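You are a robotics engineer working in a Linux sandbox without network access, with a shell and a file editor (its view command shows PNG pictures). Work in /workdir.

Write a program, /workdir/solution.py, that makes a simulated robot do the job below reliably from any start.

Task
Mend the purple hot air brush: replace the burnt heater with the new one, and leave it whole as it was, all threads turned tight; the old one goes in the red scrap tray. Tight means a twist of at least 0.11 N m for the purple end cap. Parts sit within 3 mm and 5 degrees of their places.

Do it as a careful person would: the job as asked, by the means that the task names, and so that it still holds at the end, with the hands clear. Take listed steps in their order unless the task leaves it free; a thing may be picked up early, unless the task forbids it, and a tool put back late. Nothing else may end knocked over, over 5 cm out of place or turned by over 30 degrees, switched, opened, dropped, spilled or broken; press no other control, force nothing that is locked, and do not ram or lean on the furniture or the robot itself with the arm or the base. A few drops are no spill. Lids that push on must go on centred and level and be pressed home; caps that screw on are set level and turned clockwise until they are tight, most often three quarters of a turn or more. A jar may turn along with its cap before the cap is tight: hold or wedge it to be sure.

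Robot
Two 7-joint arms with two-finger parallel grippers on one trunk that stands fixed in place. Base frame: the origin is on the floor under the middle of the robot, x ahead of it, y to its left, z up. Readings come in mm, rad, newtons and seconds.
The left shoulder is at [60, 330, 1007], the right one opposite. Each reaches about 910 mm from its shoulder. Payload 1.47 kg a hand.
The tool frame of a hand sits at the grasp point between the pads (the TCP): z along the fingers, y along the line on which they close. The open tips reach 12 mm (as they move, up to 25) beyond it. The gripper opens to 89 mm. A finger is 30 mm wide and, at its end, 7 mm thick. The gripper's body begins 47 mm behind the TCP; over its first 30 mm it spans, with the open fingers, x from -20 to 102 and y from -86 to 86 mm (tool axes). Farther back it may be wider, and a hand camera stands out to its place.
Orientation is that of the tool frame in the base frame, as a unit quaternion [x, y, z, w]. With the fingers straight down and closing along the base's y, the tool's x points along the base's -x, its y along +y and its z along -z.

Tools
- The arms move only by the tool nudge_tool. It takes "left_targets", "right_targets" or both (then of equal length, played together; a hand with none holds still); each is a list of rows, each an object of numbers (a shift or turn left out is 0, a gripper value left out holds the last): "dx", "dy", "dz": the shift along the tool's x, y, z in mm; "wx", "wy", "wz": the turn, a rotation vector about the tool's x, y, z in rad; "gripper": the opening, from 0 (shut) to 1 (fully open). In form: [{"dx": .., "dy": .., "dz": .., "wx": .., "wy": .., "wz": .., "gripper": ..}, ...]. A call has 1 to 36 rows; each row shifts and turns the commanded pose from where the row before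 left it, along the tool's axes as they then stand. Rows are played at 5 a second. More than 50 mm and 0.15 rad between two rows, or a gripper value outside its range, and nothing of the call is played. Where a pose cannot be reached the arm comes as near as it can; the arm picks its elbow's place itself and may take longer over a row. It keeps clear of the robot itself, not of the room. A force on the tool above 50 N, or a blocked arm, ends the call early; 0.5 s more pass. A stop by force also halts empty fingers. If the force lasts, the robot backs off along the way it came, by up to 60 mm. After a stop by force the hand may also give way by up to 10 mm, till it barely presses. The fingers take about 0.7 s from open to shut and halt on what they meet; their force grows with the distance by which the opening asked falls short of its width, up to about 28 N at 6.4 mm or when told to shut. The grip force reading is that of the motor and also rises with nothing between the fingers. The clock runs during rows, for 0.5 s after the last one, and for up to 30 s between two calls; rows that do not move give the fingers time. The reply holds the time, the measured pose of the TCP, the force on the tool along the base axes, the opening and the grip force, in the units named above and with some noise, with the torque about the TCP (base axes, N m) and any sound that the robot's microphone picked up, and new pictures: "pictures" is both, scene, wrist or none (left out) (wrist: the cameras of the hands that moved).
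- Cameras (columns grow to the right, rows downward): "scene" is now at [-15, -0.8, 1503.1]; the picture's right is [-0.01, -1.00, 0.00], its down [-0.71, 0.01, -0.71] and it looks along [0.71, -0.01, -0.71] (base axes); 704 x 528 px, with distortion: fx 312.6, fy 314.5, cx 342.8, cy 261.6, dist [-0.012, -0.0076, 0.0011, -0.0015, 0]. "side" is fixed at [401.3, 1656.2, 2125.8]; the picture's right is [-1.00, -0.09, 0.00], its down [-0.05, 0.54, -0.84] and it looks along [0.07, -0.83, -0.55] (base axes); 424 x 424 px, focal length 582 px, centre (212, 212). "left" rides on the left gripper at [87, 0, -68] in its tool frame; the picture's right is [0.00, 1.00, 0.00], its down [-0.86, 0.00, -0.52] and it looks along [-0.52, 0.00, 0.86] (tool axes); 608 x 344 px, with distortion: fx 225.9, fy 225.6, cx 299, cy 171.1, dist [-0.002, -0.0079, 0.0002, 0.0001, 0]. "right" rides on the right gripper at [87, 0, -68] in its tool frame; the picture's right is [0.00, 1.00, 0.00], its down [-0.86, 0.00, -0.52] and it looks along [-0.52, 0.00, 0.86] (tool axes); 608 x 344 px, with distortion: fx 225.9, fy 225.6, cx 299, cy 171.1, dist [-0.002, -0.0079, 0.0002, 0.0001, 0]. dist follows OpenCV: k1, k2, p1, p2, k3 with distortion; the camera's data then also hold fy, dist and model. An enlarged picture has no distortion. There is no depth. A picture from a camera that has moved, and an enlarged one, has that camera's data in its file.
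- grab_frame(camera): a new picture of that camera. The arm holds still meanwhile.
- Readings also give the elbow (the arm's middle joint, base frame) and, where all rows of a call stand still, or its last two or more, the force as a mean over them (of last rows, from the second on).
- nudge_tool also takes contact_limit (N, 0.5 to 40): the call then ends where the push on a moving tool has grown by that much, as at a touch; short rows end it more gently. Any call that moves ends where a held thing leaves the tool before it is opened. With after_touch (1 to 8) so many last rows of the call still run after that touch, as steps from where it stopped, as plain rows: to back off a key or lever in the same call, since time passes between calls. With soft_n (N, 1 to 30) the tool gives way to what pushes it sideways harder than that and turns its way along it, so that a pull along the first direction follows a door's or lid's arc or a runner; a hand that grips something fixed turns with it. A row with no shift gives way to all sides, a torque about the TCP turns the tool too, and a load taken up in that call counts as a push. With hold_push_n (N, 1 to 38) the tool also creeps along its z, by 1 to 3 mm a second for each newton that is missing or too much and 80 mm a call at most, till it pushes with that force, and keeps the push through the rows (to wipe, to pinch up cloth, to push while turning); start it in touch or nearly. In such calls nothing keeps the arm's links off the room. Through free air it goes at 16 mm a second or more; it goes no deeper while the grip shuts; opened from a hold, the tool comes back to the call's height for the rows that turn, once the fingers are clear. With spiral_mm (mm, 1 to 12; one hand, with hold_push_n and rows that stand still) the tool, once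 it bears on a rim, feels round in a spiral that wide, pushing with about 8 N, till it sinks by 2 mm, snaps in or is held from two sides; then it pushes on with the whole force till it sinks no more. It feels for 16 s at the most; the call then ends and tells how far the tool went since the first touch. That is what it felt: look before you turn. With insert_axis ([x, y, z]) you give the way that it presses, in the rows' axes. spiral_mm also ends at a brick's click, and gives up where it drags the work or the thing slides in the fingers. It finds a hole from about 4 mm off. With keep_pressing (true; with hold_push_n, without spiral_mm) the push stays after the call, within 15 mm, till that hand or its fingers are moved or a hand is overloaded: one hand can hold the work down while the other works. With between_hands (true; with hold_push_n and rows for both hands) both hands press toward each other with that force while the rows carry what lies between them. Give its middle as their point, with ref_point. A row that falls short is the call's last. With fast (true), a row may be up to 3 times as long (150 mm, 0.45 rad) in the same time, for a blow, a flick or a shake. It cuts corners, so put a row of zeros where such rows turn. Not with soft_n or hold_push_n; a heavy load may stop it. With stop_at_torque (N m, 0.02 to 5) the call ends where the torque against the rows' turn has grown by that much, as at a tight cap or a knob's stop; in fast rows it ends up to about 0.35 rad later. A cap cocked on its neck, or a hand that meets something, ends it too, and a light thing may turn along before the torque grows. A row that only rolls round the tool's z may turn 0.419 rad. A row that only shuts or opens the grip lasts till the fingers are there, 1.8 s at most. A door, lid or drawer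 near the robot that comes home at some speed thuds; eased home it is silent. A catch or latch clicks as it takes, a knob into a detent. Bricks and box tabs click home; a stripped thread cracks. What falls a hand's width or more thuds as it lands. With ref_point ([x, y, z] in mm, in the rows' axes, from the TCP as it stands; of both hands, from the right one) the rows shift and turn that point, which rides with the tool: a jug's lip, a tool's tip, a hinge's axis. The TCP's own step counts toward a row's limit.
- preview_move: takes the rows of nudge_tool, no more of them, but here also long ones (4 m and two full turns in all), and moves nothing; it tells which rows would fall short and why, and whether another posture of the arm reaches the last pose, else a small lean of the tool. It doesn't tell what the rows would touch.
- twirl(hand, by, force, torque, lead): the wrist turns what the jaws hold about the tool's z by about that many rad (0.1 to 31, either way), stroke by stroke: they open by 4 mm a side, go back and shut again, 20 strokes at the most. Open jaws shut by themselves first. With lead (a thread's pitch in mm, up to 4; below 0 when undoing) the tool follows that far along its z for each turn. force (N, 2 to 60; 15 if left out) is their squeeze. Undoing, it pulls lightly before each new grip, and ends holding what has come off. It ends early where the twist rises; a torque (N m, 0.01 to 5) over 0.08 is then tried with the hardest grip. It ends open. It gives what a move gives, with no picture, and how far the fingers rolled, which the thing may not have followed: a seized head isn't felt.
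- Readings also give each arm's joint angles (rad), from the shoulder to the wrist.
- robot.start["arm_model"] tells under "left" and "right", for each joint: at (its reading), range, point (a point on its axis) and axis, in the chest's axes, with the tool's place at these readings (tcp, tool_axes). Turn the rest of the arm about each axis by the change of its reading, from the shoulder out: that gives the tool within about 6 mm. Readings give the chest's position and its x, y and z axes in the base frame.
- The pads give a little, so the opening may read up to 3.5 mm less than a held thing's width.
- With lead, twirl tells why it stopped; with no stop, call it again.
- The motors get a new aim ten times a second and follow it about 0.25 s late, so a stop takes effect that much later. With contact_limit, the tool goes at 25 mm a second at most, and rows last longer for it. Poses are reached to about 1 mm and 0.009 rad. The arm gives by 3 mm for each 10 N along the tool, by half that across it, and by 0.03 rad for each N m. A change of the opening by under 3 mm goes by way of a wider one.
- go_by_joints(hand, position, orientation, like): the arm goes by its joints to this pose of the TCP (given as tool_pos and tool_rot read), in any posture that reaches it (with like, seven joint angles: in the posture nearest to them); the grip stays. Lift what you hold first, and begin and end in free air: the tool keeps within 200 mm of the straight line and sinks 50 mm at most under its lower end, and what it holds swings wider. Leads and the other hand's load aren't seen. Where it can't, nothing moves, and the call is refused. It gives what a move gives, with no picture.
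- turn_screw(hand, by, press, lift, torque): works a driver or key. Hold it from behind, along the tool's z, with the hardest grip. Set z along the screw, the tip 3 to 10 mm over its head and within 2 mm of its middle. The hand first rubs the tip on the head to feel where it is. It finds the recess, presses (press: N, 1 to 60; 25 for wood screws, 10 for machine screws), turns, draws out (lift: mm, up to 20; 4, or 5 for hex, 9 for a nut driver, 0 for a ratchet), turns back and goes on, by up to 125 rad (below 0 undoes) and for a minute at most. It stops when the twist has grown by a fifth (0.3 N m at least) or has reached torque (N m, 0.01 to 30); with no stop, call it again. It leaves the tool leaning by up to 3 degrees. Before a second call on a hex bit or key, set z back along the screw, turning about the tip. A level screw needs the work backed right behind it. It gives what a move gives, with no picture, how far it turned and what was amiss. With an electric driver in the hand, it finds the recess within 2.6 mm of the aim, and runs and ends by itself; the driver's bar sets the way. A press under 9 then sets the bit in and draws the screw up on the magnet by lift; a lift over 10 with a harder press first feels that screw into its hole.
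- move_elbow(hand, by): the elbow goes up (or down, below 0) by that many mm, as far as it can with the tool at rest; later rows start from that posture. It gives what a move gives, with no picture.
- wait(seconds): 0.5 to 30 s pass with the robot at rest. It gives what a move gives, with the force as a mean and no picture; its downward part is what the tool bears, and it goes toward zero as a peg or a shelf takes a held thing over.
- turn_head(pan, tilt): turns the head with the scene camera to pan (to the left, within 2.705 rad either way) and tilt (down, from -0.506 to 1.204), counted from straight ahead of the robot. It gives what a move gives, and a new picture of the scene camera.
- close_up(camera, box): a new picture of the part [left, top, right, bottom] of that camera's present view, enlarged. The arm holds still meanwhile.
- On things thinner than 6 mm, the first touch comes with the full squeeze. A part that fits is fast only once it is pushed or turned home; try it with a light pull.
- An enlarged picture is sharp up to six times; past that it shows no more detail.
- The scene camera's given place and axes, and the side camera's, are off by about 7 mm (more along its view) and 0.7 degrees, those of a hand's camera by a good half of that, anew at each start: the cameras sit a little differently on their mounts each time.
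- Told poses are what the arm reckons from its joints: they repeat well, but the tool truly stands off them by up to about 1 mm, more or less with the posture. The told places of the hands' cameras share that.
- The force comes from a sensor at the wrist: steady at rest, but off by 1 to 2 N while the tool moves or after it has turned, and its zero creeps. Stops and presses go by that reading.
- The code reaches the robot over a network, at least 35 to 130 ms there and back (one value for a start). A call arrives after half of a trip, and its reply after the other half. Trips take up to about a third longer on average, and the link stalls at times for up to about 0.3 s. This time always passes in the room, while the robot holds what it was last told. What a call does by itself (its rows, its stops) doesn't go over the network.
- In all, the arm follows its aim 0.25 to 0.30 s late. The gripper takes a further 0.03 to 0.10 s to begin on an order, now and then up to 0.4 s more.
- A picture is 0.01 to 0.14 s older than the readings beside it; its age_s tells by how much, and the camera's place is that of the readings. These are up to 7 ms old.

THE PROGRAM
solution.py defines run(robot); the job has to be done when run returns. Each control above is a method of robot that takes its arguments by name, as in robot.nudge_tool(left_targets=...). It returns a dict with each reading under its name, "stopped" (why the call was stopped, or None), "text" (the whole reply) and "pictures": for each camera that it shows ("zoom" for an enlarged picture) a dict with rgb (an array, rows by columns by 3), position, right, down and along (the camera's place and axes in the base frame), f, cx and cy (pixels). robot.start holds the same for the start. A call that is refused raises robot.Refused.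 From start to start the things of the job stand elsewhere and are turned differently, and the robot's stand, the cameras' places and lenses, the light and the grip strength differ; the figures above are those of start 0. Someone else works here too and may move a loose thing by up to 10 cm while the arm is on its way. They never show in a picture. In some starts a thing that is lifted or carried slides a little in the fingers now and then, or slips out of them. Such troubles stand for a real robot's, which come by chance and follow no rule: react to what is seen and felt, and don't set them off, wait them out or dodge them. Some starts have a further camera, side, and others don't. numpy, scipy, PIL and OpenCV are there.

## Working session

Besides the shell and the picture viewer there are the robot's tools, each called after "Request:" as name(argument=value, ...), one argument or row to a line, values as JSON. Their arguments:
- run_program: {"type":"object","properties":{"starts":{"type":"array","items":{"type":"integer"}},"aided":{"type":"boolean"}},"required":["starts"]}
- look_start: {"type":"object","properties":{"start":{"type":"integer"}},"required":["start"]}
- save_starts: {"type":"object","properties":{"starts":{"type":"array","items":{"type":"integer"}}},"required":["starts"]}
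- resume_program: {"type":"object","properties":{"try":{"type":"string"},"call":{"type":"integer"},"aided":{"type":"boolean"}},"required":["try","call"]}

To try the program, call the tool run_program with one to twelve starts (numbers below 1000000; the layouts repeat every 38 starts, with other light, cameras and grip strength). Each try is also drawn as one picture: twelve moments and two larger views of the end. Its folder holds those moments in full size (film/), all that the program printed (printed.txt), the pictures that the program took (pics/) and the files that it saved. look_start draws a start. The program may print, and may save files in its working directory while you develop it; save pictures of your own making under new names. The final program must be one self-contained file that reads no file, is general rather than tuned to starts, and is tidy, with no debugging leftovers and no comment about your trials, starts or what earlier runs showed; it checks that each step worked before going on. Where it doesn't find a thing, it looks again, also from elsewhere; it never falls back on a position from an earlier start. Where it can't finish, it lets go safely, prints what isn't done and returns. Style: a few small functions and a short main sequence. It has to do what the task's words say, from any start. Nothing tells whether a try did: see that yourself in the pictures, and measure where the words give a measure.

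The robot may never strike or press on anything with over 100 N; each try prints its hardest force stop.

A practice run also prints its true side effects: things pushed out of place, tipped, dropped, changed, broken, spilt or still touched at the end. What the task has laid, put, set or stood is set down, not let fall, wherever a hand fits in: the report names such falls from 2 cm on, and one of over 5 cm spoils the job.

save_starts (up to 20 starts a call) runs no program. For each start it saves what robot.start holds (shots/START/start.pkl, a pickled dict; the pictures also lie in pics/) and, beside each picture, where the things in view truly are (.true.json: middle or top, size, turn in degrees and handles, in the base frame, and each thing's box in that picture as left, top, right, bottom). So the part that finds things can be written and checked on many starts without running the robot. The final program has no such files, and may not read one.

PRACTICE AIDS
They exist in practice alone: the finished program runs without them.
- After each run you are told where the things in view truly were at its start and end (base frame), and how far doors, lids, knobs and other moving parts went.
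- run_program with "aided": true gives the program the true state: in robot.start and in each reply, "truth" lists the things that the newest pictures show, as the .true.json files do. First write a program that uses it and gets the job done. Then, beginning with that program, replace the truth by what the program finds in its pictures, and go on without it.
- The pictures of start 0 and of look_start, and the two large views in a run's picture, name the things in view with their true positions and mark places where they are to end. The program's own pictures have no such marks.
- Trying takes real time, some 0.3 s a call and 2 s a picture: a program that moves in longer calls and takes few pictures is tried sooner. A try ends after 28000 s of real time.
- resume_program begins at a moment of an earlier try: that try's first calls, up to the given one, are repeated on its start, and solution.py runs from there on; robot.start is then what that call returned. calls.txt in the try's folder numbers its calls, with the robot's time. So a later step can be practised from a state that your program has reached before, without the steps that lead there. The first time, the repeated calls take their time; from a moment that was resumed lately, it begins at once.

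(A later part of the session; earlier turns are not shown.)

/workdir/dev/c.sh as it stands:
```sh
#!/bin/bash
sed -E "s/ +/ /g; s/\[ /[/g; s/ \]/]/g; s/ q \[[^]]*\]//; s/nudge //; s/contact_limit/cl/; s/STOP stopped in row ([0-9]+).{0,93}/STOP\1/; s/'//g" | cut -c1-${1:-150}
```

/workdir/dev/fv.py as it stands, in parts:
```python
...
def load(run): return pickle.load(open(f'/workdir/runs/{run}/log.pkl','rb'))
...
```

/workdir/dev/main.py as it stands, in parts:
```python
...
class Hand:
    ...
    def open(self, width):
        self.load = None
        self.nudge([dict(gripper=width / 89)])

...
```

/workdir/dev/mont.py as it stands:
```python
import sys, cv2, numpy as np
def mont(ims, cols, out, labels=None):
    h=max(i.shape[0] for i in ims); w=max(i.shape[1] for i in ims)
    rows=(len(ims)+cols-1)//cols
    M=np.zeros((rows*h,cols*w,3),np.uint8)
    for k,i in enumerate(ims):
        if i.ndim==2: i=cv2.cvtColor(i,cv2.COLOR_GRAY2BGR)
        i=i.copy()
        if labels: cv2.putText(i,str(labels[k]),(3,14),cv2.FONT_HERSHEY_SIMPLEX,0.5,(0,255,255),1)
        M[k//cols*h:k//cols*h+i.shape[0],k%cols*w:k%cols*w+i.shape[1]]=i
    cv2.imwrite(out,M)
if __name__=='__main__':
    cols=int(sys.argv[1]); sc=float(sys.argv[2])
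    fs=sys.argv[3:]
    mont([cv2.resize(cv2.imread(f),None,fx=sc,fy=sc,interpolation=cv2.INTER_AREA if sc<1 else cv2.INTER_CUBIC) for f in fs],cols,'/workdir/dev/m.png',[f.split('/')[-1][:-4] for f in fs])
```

```bash
cd /workdir; grep -v '^  m' runs/019_start40/printed.txt | head -7 | dev/c.sh; echo; grep -v '^  m' runs/019_start41/printed.txt | grep -B5 -A4 -m2 Setback | dev/c.sh;  grep -B9 -m1 Setback runs/019_start41/printed.txt | dev/c.sh; echo; grep -v '^  m' runs/019_start42/printed.txt | grep -B5 -A1 -m1 Setback | dev/c.sh; for s in 38 41 42 44 45 46 47; do echo $s $(grep "rod's" runs/019_start$s/printed.txt | sed -E 's/.*k3 \[ *([0-9.]+) +([0-9.]+) +([0-9.]+) *\].* s ([0-9.]+).*/\3(\4)/'); done
```

```text
S[7.7] survey []
 f0 end cap s[1] k2 [658.3 88. 974.] d [8.3 1. 0.] lean 0.0 s 0.30 err [38.3 -2. -0.5] tilt 0 yaw -90.0
 f1 end cap l[3] k3 [655.4 83.1 961.8] d [-2.9 -4.9 -12.2] lean 0.0 s 0.21 err [35.4 -6.9 -12.7] tilt 0 yaw -90.0
 f2 end cap l[4] k3 [644.3 67.3 960.4] d [-14. -20.6 -13.6] lean 0.0 s 0.11 err [24.3 -22.7 -14.1] tilt 0 yaw -90.0
 f3 end cap l[5] k3 [618.7 88.6 972.7] d [-39.6 0.6 -1.3] lean 0.0 s 0.46 err [-1.3 -1.4 -1.8] tilt 0 yaw -90.0
 f4 end cap l[6] k3 [626.2 91.4 976.9] d [-32.1 3.4 2.9] lean 0.0 s 0.36 err [6.2 1.4 2.4] tilt 0 yaw -90.0
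Setback: the left camera does not see the end cap.

 f16 end cap l[19] k3 [620.2 40.6 980.] d [0.2 0.5 1.2] lean 0.0 s 0.50 err [0.2 -0.4 -0.5] tilt 0 yaw -179.0
S[143.7] take_off [end cap]
 r free_spot (array([582. , 264.1, 762.]), [725.0, -180.0, 766.0])
 r choose_grasp (left, array([620. , 40.1, 1008. , -27.4, 0.]))
S[153.8] set_down []
Setback: the end cap slipped out of the fingers.
S[166.3] take_off [end cap]
 r free_spot (array([646. , 220.1, 762.]), [725.0, -180.0, 766.0])
S[166.3] search [end cap]
 f17 end cap l[23] k2 [583.5 254.5 762.] d [-0.3 0.3 0.] lean 0.0 s 0.44 err [-0.5 0.5 0.5] tilt 0 yaw 180.0
--
S[514.8] put_on [air diffuser]
 f54 rods thread l[64, 65] k3 [620. 44.6 979.9] d [-0.1 -0. -1.] lean 0.0 s 0.39 
 r choose_grasp (left, array([727.1, 261.7, 790. , -27. , 0.]))
 f55 air diffuser l[66] k2 [724.8 263.4 762.] d [-2.3 1.7 0.] lean 0.0 s 0.48 err [1.8 -0.6 -0.5] tilt 0 yaw -91.0
 f56 air diffuser l[67] k2 [720. 267.7 762.] d [-4.8 4.3 0.] lean 0.0 s 0.03 
Setback: the air diffuser is not where it should be.
S[547.0] put_on [air diffuser]
 f57 rods thread l[68, 69] k3 [620.1 44.5 980.2] d [0.1 -0.1 -0.8] lean 0.0 s 0.42 
S[557.1] search [air diffuser]
 f58 air diffuser l[71] k2 [651.9 314.7 762.] d [-0. -1.5 0.] lean 0.0 s 0.52 err [-1.1 -0.3 0.5] tilt 0 yaw -104.0
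 m[144.6] l n1 [319.7 430.7 1119.9 0. 10.1] F [0.3 -0.3 0.6] Tz 0.0 w 49.7 
 m[147.9] l n13 [620. 40.6 1051.4 -27.4 -0.2] F [0.5 -0.1 -0.4] Tz 0.01 w 49.7 
 m[150.9] l n12 {cl: 6} [620.2 41. 1008.1 -27.4 -0.1] F [0. -0.2 -0.1] Tz 0.0 w 49.7 
 m[152.1] l n1 [620.1 40.8 1008.4 -27.4 -0.1] F [-0.1 -0.3 0.2] Tz 0.01 w 33.9 
 m[153.8] l n6 {cl: 12} [620.6 41. 1016.1 -27.4 -0.1] F [0. 0.1 -0.3] Tz -0.01 w 33.9 
S[153.8] set_down []
 m[154.8] l n2 [620.7 40.9 1034.1 -27.4 -0.1] F [0.2 0. -0.3] Tz -0.01 w 33.9 
 m[156.4] l n2 [599.8 113. 1034.5 -26. 0.1] F [0.2 0.5 0.] Tz -0.02 w 33.9 
 m[158.4] l n7 [582.8 264.7 841.4 -27.2 0.1] F [0. -0.2 0.4] Tz -0.01 w 16.1 
Setback: the end cap slipped out of the fingers.

S[394.7] thread []
 f40 new heater l[49] k2 [619.1 141.6 1010.2] d [0.8 -0.3 -0.] lean 0.0 s 0.42 err [-0.9 1.6 0.2] tilt 0 yaw -5.0
 f41 new heater l[49] k4 [618. 141.8 1007.3] d [-0.2 -0.1 -2.9] lean 0.7 s 0.46 err [-2.3 2. -2.8] tilt 0 yaw -5.0
 f42 rods thread l[50, 51] k3 [618. 141.7 980.6] d [-0.4 0.3 -1.7] lean 0.0 s 0.34 
 f43 new heater l[50, 51] k3 [618.8 141.4 881.4] d [0.7 -0.3 -5.2] lean 0.0 s 0.23 err [-0.2 1.4 1.4] tilt 0 yaw -5.0
Setback: the new heater is not where it should be.
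S[438.2] put_on [new heater]
38 977.8(0.68) 978.3(0.53) 977.9(0.42) 978.4(0.44) 979.1(0.44) 979.2(0.44) 978.6(0.42) 979.1(0.43) 978.9(0.44) 979.4(0.56) 979.5(0.55) 979.4(0.68) 979.6(0.69) 975.9(0.06)
41 977.7(0.66) 977.7(0.54) 977.6(0.40) 978.6(0.43) 979.1(0.42) 979.7(0.41) 980.(0.43) 980.(0.39) 979.9(0.39) 980.2(0.42) 979.9(0.40) 979.5(0.39) 980.2(0.41)
42 979.9(0.57) 980.2(0.41) 977.4(0.39) 981.(0.31) 981.2(0.43) 980.6(0.34) 982.(0.31) 981.2(0.45) 978.5(0.40) 982.1(0.37) 981.4(0.39) 982.(0.41) 979.7(0.37) 979.1(0.38)
44 978.(0.65) 978.2(0.49) 978.2(0.46) 977.8(0.49) 978.7(0.50) 979.1(0.47) 979.1(0.48) 979.7(0.46) 980.2(0.45) 979.4(0.53) 979.5(0.49) 980.3(0.64) 979.7(0.63) 976.1(0.07)
45 977.5(0.70) 977.7(0.57) 978.6(0.43) 978.3(0.44) 978.8(0.46) 979.2(0.44) 979.4(0.48) 979.7(0.44) 979.6(0.43) 979.6(0.53) 980.1(0.52) 979.9(0.66) 980.(0.69) 979.2(0.09)
46 977.9(0.65) 977.6(0.52) 978.2(0.45) 978.(0.48) 978.5(0.47) 979.6(0.47) 980.(0.46) 979.9(0.46) 979.8(0.46) 979.7(0.52) 979.7(0.52) 980.(0.65) 980.(0.64) 981.7(0.06)
47 977.6(0.66) 977.3(0.52) 978.5(0.38) 977.5(0.37) 978.4(0.39) 979.9(0.39) 978.9(0.38) 979.3(0.36) 979.3(0.36) 979.1(0.57) 979.1(0.55) 979.8(0.66) 979.1(0.61) 977.8(0.06)
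```

```bash
cd /workdir; python3 dev/fv.py 480 4 019_start40:p0,p1,0 019_start42:p50,42,43; for s in 38 39 41 42 44 45 46 47 48 49; do echo $s $(grep -m1 "f0" runs/019_start$s/printed.txt | dev/c.sh | cut -d' ' -f10-22) $(grep calibrate runs/019_start$s/printed.txt | head -1| dev/c.sh | sed 's/array//g; s/r calibrate//'); done;  grep -v '^  m' runs/019_start42/printed.txt | sed -n 3,7p | dev/c.sh
```

```text
38 d [9.9 2.1 0.] lean 0.0 s 0.46 err [-9.1 -3.9 -0.5] tilt (left, ([569.8, 89.9, 974.1]), ([-2.2, -1. , -3.4, 0.5, 0.4, 1.4]))
39 d [10.3 -0. 0.] lean 0.0 s 0.42 err [10.3 10. -0.5] tilt (left, ([620.2, 138.9, 974.1]), ([2.1, -0.7, -0.5, -0.6, -1. , -0.3]))
41 d [6.9 1.2 0.] lean 0.0 s 0.46 err [3.9 -5.8 -0.5] tilt (left, ([620. , 40.1, 974.2]), ([1.1, 4.5, 4.4, 1.4, -0.1, -2.]))
42 d [2.6 -0.5 0.] lean 0.0 s 0.35 err [-36.4 -11.5 -0.5] tilt (left, ([618. , 141.2, 974.1]), ([0.4, -3.1, 0.4, -1.1, -0.5, 0.2]))
44 d [9.9 -1.2 0.] lean 0.0 s 0.37 err [-6.1 -2.2 -0.5] tilt (left, ([569.3, 39.7, 974.]), ([4.9, 1. , 7.4, -0.5, -1.2, 0.]))
45 d [6.4 0.9 0.] lean 0.0 s 0.35 err [5.4 -2.1 -0.5] tilt (left, ([569.9, 89.1, 974.1]), ([-4.4, 0.3, -4.7, 0.7, 1.2, -1.]))
46 d [7.4 -0.7 0.] lean 0.0 s 0.39 err [6.4 -10.7 -0.5] tilt (left, ([569.9, 39.8, 974.]), ([-0.1, 0.1, 4.9, -0.2, -0.1, 2.6]))
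47 d [7.9 1. 0.] lean 0.0 s 0.50 err [-8.1 -4. -0.5] tilt (left, ([570.1, 140.8, 974.1]), ([-0.7, -1.7, -1.5, 0.2, 0.7, -1.4]))
48 d [6. 2. 0.] lean 0.0 s 0.46 err [-8. -10. -0.5] tilt (left, ([519.1, 89.8, 974.1]), ([1.6, 0.2, 6.3, 0.9, -0.3, 1.9]))
49 d [14.5 2.4 0.] lean 0.0 s 0.48 err [-23.5 4.4 -0.5] tilt (left, ([669.5, 189.1, 974.]), ([-3.4, 2.7, 2.4, 0.4, 1.9, 0.6]))
 f1 end cap l[3] k3 [615.2 143.2 972.4] d [31.5 14.6 -1.6] lean 0.0 s 0.42 err [-4.8 3.2 -2.1] tilt 0 yaw -90.0
 f2 end cap l[4] k3 [617.4 140.6 980.2] d [33.8 12. 6.2] lean 0.0 s 0.34 err [-2.6 0.6 5.7] tilt 0 yaw -90.0
 f3 end cap l[5] k3 [615.4 142.7 976.] d [31.8 14.1 2.] lean 0.0 s 0.39 err [-4.6 2.7 1.5] tilt 0 yaw -90.0
 f4 end cap l[6] k3 [614.4 150.2 986.7] d [30.8 21.7 12.7] lean 0.0 s 0.17 err [-5.6 10.2 12.2] tilt 0 yaw -90.0
 r calibrate (left, array([618. , 141.2, 974.1]), array([0.4, -3.1, 0.4, -1.1, -0.5, 0.2]))
```

View /workdir/dev/m.png

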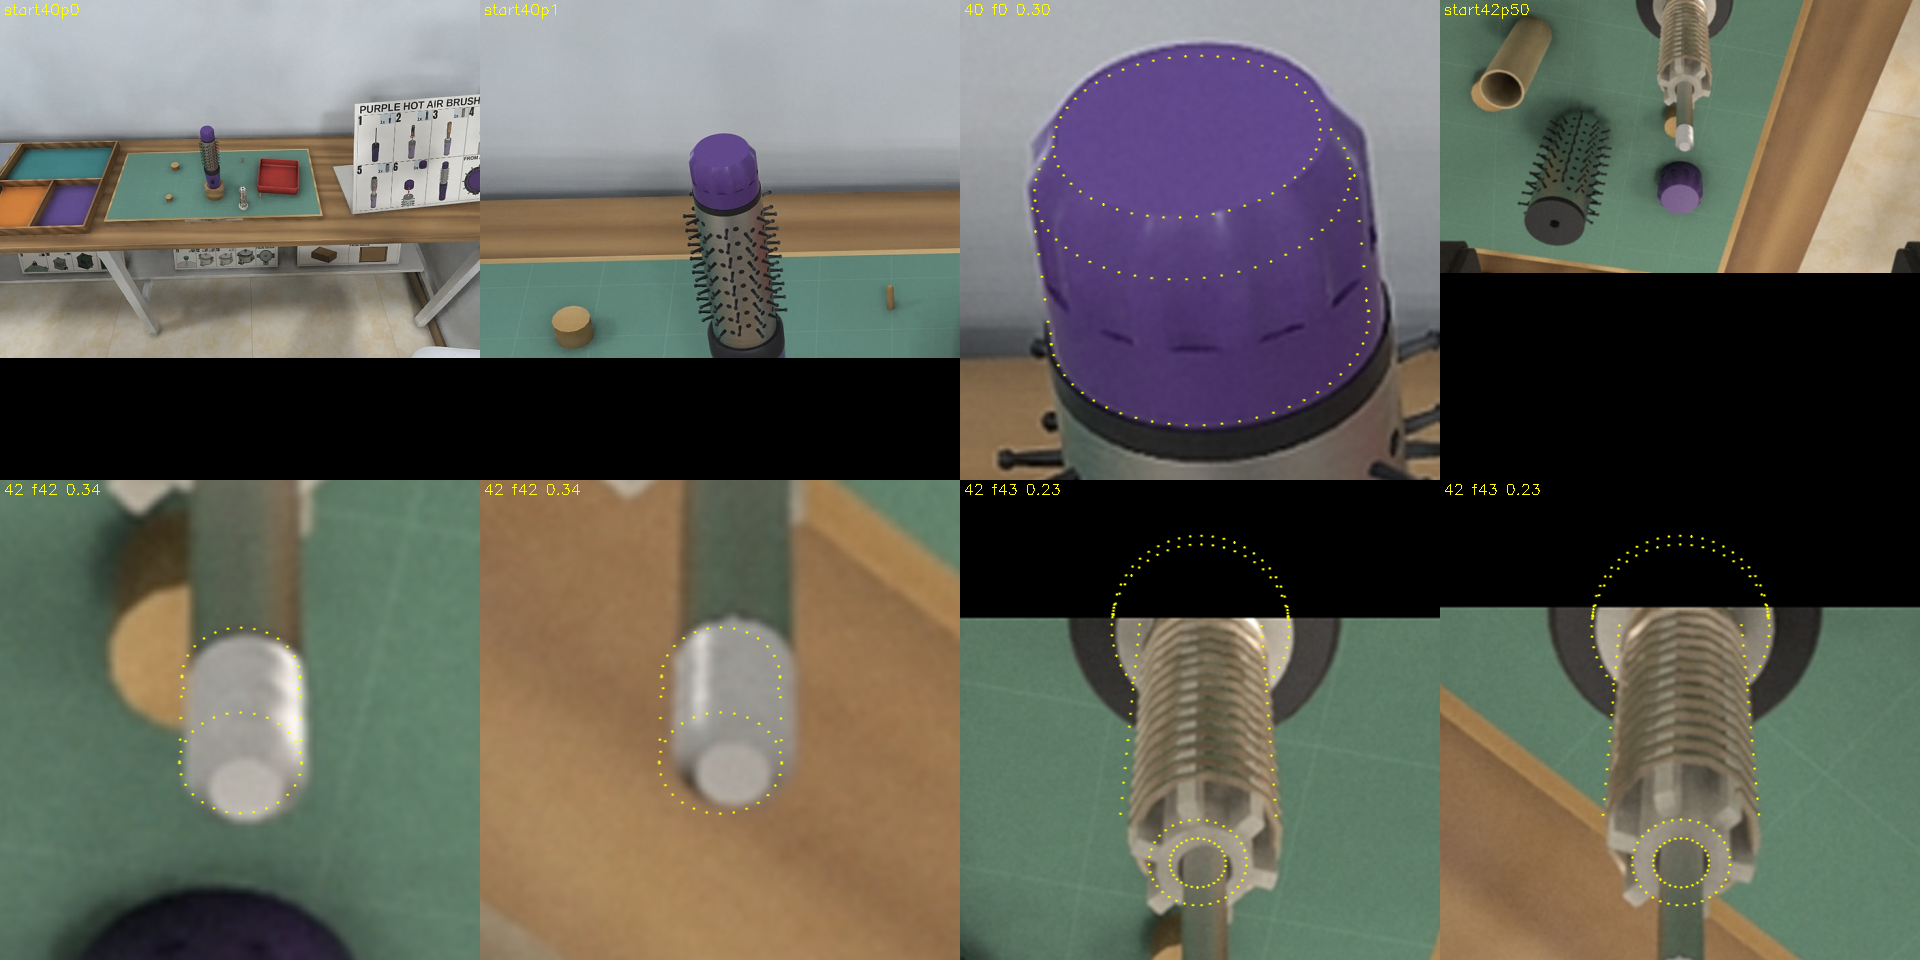

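```bash
cd /workdir; for s in 38 41 42 44 45 46 47; do grep -E "^ f.*\[[0-9]+, [0-9]+\] k3" runs/019_start$s/printed.txt | grep -v "rod's" | head -5| dev/c.sh | sed -E "s/^ f[0-9]+ [a-z]+ ([a-z]{3})[a-z]* .* d (\[[^]]*\]).* s ([0-9.]+)( err (\[[^]]*\]))?.*/\1 \3 \5/" | tr '\n' ' '; echo; done; grep -h "pop" runs/019_*/printed.txt | dev/c.sh 120; for s in 38 44 45 46 47; do echo $s spirals $(grep -c spiral runs/019_start$s/printed.txt) $(grep -E "^S" runs/019_start$s/printed.txt | grep -vE "set_down|thread|search" | cut -d']' -f1 | cut -c3-); done; sed -n '/tighten_cap/,$p' runs/019_start38/printed.txt | dev/c.sh 130 | tail -22
```

```text
hea 0.35 [0.3 0.3 0.9] sle 0.51 [0.1 0.5 -0.1] dif 0.45 [0.1 -0.5 0.8] bar 0.55 [0.2 0.2 -0.2] cap 0.46 [-0.5 -0.4 -0.5] 
hea 0.37 [0. 1.3 1.] sle 0.50 [-0.3 1.1 0.9] 
hea 0.23 [-0.2 1.4 1.4] hea 0.26 [-0.5 1.4 2.3] hea 0.24 [-0.4 1.7 3.2] hea 0.25 [0.4 1. 3.] hea 0.23 [-1. 1.6 2.8] 
hea 0.37 [-1.4 0.2 -0.3] sle 0.53 [-2. -0.6 0.3] dif 0.42 [-1.2 -0.7 -0.3] bar 0.52 [-1.1 -0.1 0.7] cap 0.44 [-0.6 -0. 0.5] 
hea 0.40 [-0.4 -1. 0.1] sle 0.57 [-1. -1.5 0.5] dif 0.43 [-0.4 -1.3 -0.1] bar 0.54 [-0.2 -1.2 0.3] cap 0.48 [-0.3 -1.2 -0.] 
hea 0.35 [-1.1 0.7 0.6] sle 0.55 [-1.1 0.2 0.9] dif 0.44 [-0.3 0.1 0.] bar 0.54 [-0.5 0.4 0.8] cap 0.43 [-0.5 0.2 0.2] 
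hea 0.35 [-0.4 1.2 0.5] sle 0.43 [-0.9 1.5 -0.1] dif 0.41 [0.1 0.9 -0.5] bar 0.52 [-0.4 2. 0.2] cap 0.42 [0.4 1.2 -0.] 
 m[345.0] r n6 {cl: 12} [570.3 90.9 959.9 39.7 20.2] F [-0.3 0.2 -0.4] Tz -0.02 w 18.7 [heard: pop]
 m[371.5] r n6 {cl: 12} [620.4 43.1 959.7 33.7 20.] F [0.2 -1.2 -1.1] Tz 0.0 w 18.9 [heard: pop]
 m[348.4] r n6 {cl: 12} [619.1 139.8 962.7 40. 20.1] F [0.5 -1. 0.1] Tz -0.01 w 18.8 [heard: pop]
 m[353.6] r n6 {cl: 12} [568.4 39.6 959.1 36.2 19.8] F [0.3 -0.3 -0.6] Tz 0.02 w 18.9 [heard: pop]
 m[334.8] r n6 {cl: 12} [567.8 88. 959.1 39.4 20.1] F [-0.3 -0.1 -0.5] Tz -0.01 w 18.9 [heard: pop]
 m[366.6] r n6 {cl: 12} [569.4 41.2 959.5 35.9 19.7] F [0.3 -1.5 -0.6] Tz 0.01 w 18.9 [heard: pop]
 m[325.0] r n6 {cl: 12} [570. 140.7 959.6 42.8 20.1] F [0. -0.4 -0.3] Tz 0.01 w 18.7 [heard: pop]
38 spirals 0 8.1 55.6 65.8 140.9 171.6 214.2 264.0 316.9 367.2 433.0 493.5 542.5 601.9 649.8
44 spirals 0 8.1 61.8 74.0 153.2 185.8 226.7 269.5 323.9 374.3 438.9 499.1 551.0 613.4 660.0
45 spirals 0 8.2 57.5 67.6 144.5 176.6 217.7 260.7 305.9 356.2 422.2 482.8 534.7 592.6 641.2
46 spirals 1 8.4 64.7 75.8 156.7 188.9 234.5 288.4 332.6 391.4 463.1 524.9 578.8 639.4 690.0
47 spirals 1 8.1 55.3 65.0 141.4 172.0 214.0 253.5 295.3 351.6 414.1 472.2 521.4 597.8 643.0
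 m[706.1] l n1 {fast: True} [569.4 90.2 1011.3 110. 0.3] F [0.2 -0.1 0.5] Tz -0.01 w 49.9 
 m[707.1] l n1 [569.6 90.4 1011.4 110. 0.3] F [1. 0.2 0.5] Tz 0.0 w 34.3 
 m[714.9] l n36 {hold_push_n: 4, stop_at_torque: 0.08} [569.1 89.6 1010.8 -139.3 0.2] F [-0.3 0.1 3.7] Tz -0.01 w 34.3 
 m[716.3] l n3 {hold_push_n: 4, stop_at_torque: 0.08} [569. 89.7 1010.8 -158.9 0.3] F [1. 0.3 1.] Tz -0.11 w 34.3 STOP3 
 m[717.3] l n1 [569. 89.7 1010.8 -158.9 0.3] F [0.7 0. 0.5] Tz -0.03 w 50.4 
 f75 end cap l[83] k3 [569.4 90.4 979.9] d [-0.1 -0.2 -1.] lean 0.0 s 0.54 err [-0.6 0.4 -0.6] tilt 0 yaw 179.0
 m[720.9] l n14 {fast: True} [570.1 90.9 1010.1 110.2 -0.2] F [0.3 0. 0.5] Tz -0.02 w 50.4 
 m[721.8] l n1 [569.7 90.8 1010.4 110. -0.2] F [-0.7 -0.8 0.8] Tz 0.01 w 34.1 
 m[722.7] l n36 {hold_push_n: 4, stop_at_torque: 0.08} [570. 91.1 1010.4 108.4 -0.3] F [0.3 -0.4 0.5] Tz -0.11 w 34.1 STOP2 
 m[723.5] l n1 [570.1 91.2 1010.4 102.8 -0.5] F [0.2 -0.4 0.7] Tz 0.13 w 34.1 
 m[724.3] l n1 [569.9 91.3 1010.4 97.1 -0.4] F [0. -0.2 0.1] Tz 0.14 w 34.1 
 m[725.1] l n1 [569.6 91.4 1010.4 91. -0.5] F [-0.4 -0.3 0.7] Tz 0.2 w 34.1 
 m[725.9] l n1 [569.6 91.3 1010.5 85.2 -0.2] F [0.1 -0.7 0.2] Tz 0.24 w 34.1 
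 m[726.9] l n1 [569.6 91.3 1010.5 84.6 -0.2] F [0.5 -0.2 0.] Tz -0.01 w 49.9 
 m[728.7] l n6 {fast: True} [569.6 90.7 1016.1 -25.4 9.9] F [-0.2 0. 0.4] Tz 0.01 w 49.9 
 f76 end cap l[84] k3 [569.7 90.5 979.9] d [0.2 -0.1 -0.] lean 0.0 s 0.54 err [-0.3 -0.5 -0.6] tilt 0 yaw 155.0
 m[730.0] l n3 [569.5 90.5 1051.9 -25.4 10.1] F [-0.1 -0.1 0.1] Tz 0.01 w 49.9 
 m[733.6] l n11 [321.1 430.7 1119.1 -0.4 10.] F [0. -0.1 0.5] Tz 0.01 w 49.9 
 m[735.3] l go_by n0 [320. 429.7 1120. 0.1 10.] F [-0.3 -0.3 0.3] Tz 0.02 w 49.9 
 m[736.1] l n1 [320.1 430.8 1120.1 0.1 10.] F [-0.1 -0.3 0.4] Tz 0.01 w 49.9 
The brush is mended.
END 736.1 cpu 28 
```

```bash
cd /workdir; python3 -c "
import sys; sys.path.insert(0,'dev')
import cv2,json
from mont import mont
ims=[]
for k in range(20):
    im=cv2.imread(f'shots/{k}/pics/000_scene.png'); t=json.load(open(f'shots/{k}/pics/000_scene.true.json'))['things']; b=[x for x in t if 'barrel' in x['name']]
    cx,cy=(b[0]['box'][0],b[0]['box'][3]) if b else (310,280)
    ims.append(cv2.getRectSubPix(im,(380,150),(float(cx),float(cy))))
mont(ims,4,'dev/m.png',list(range(20)))"
```

```text
(no output)
```

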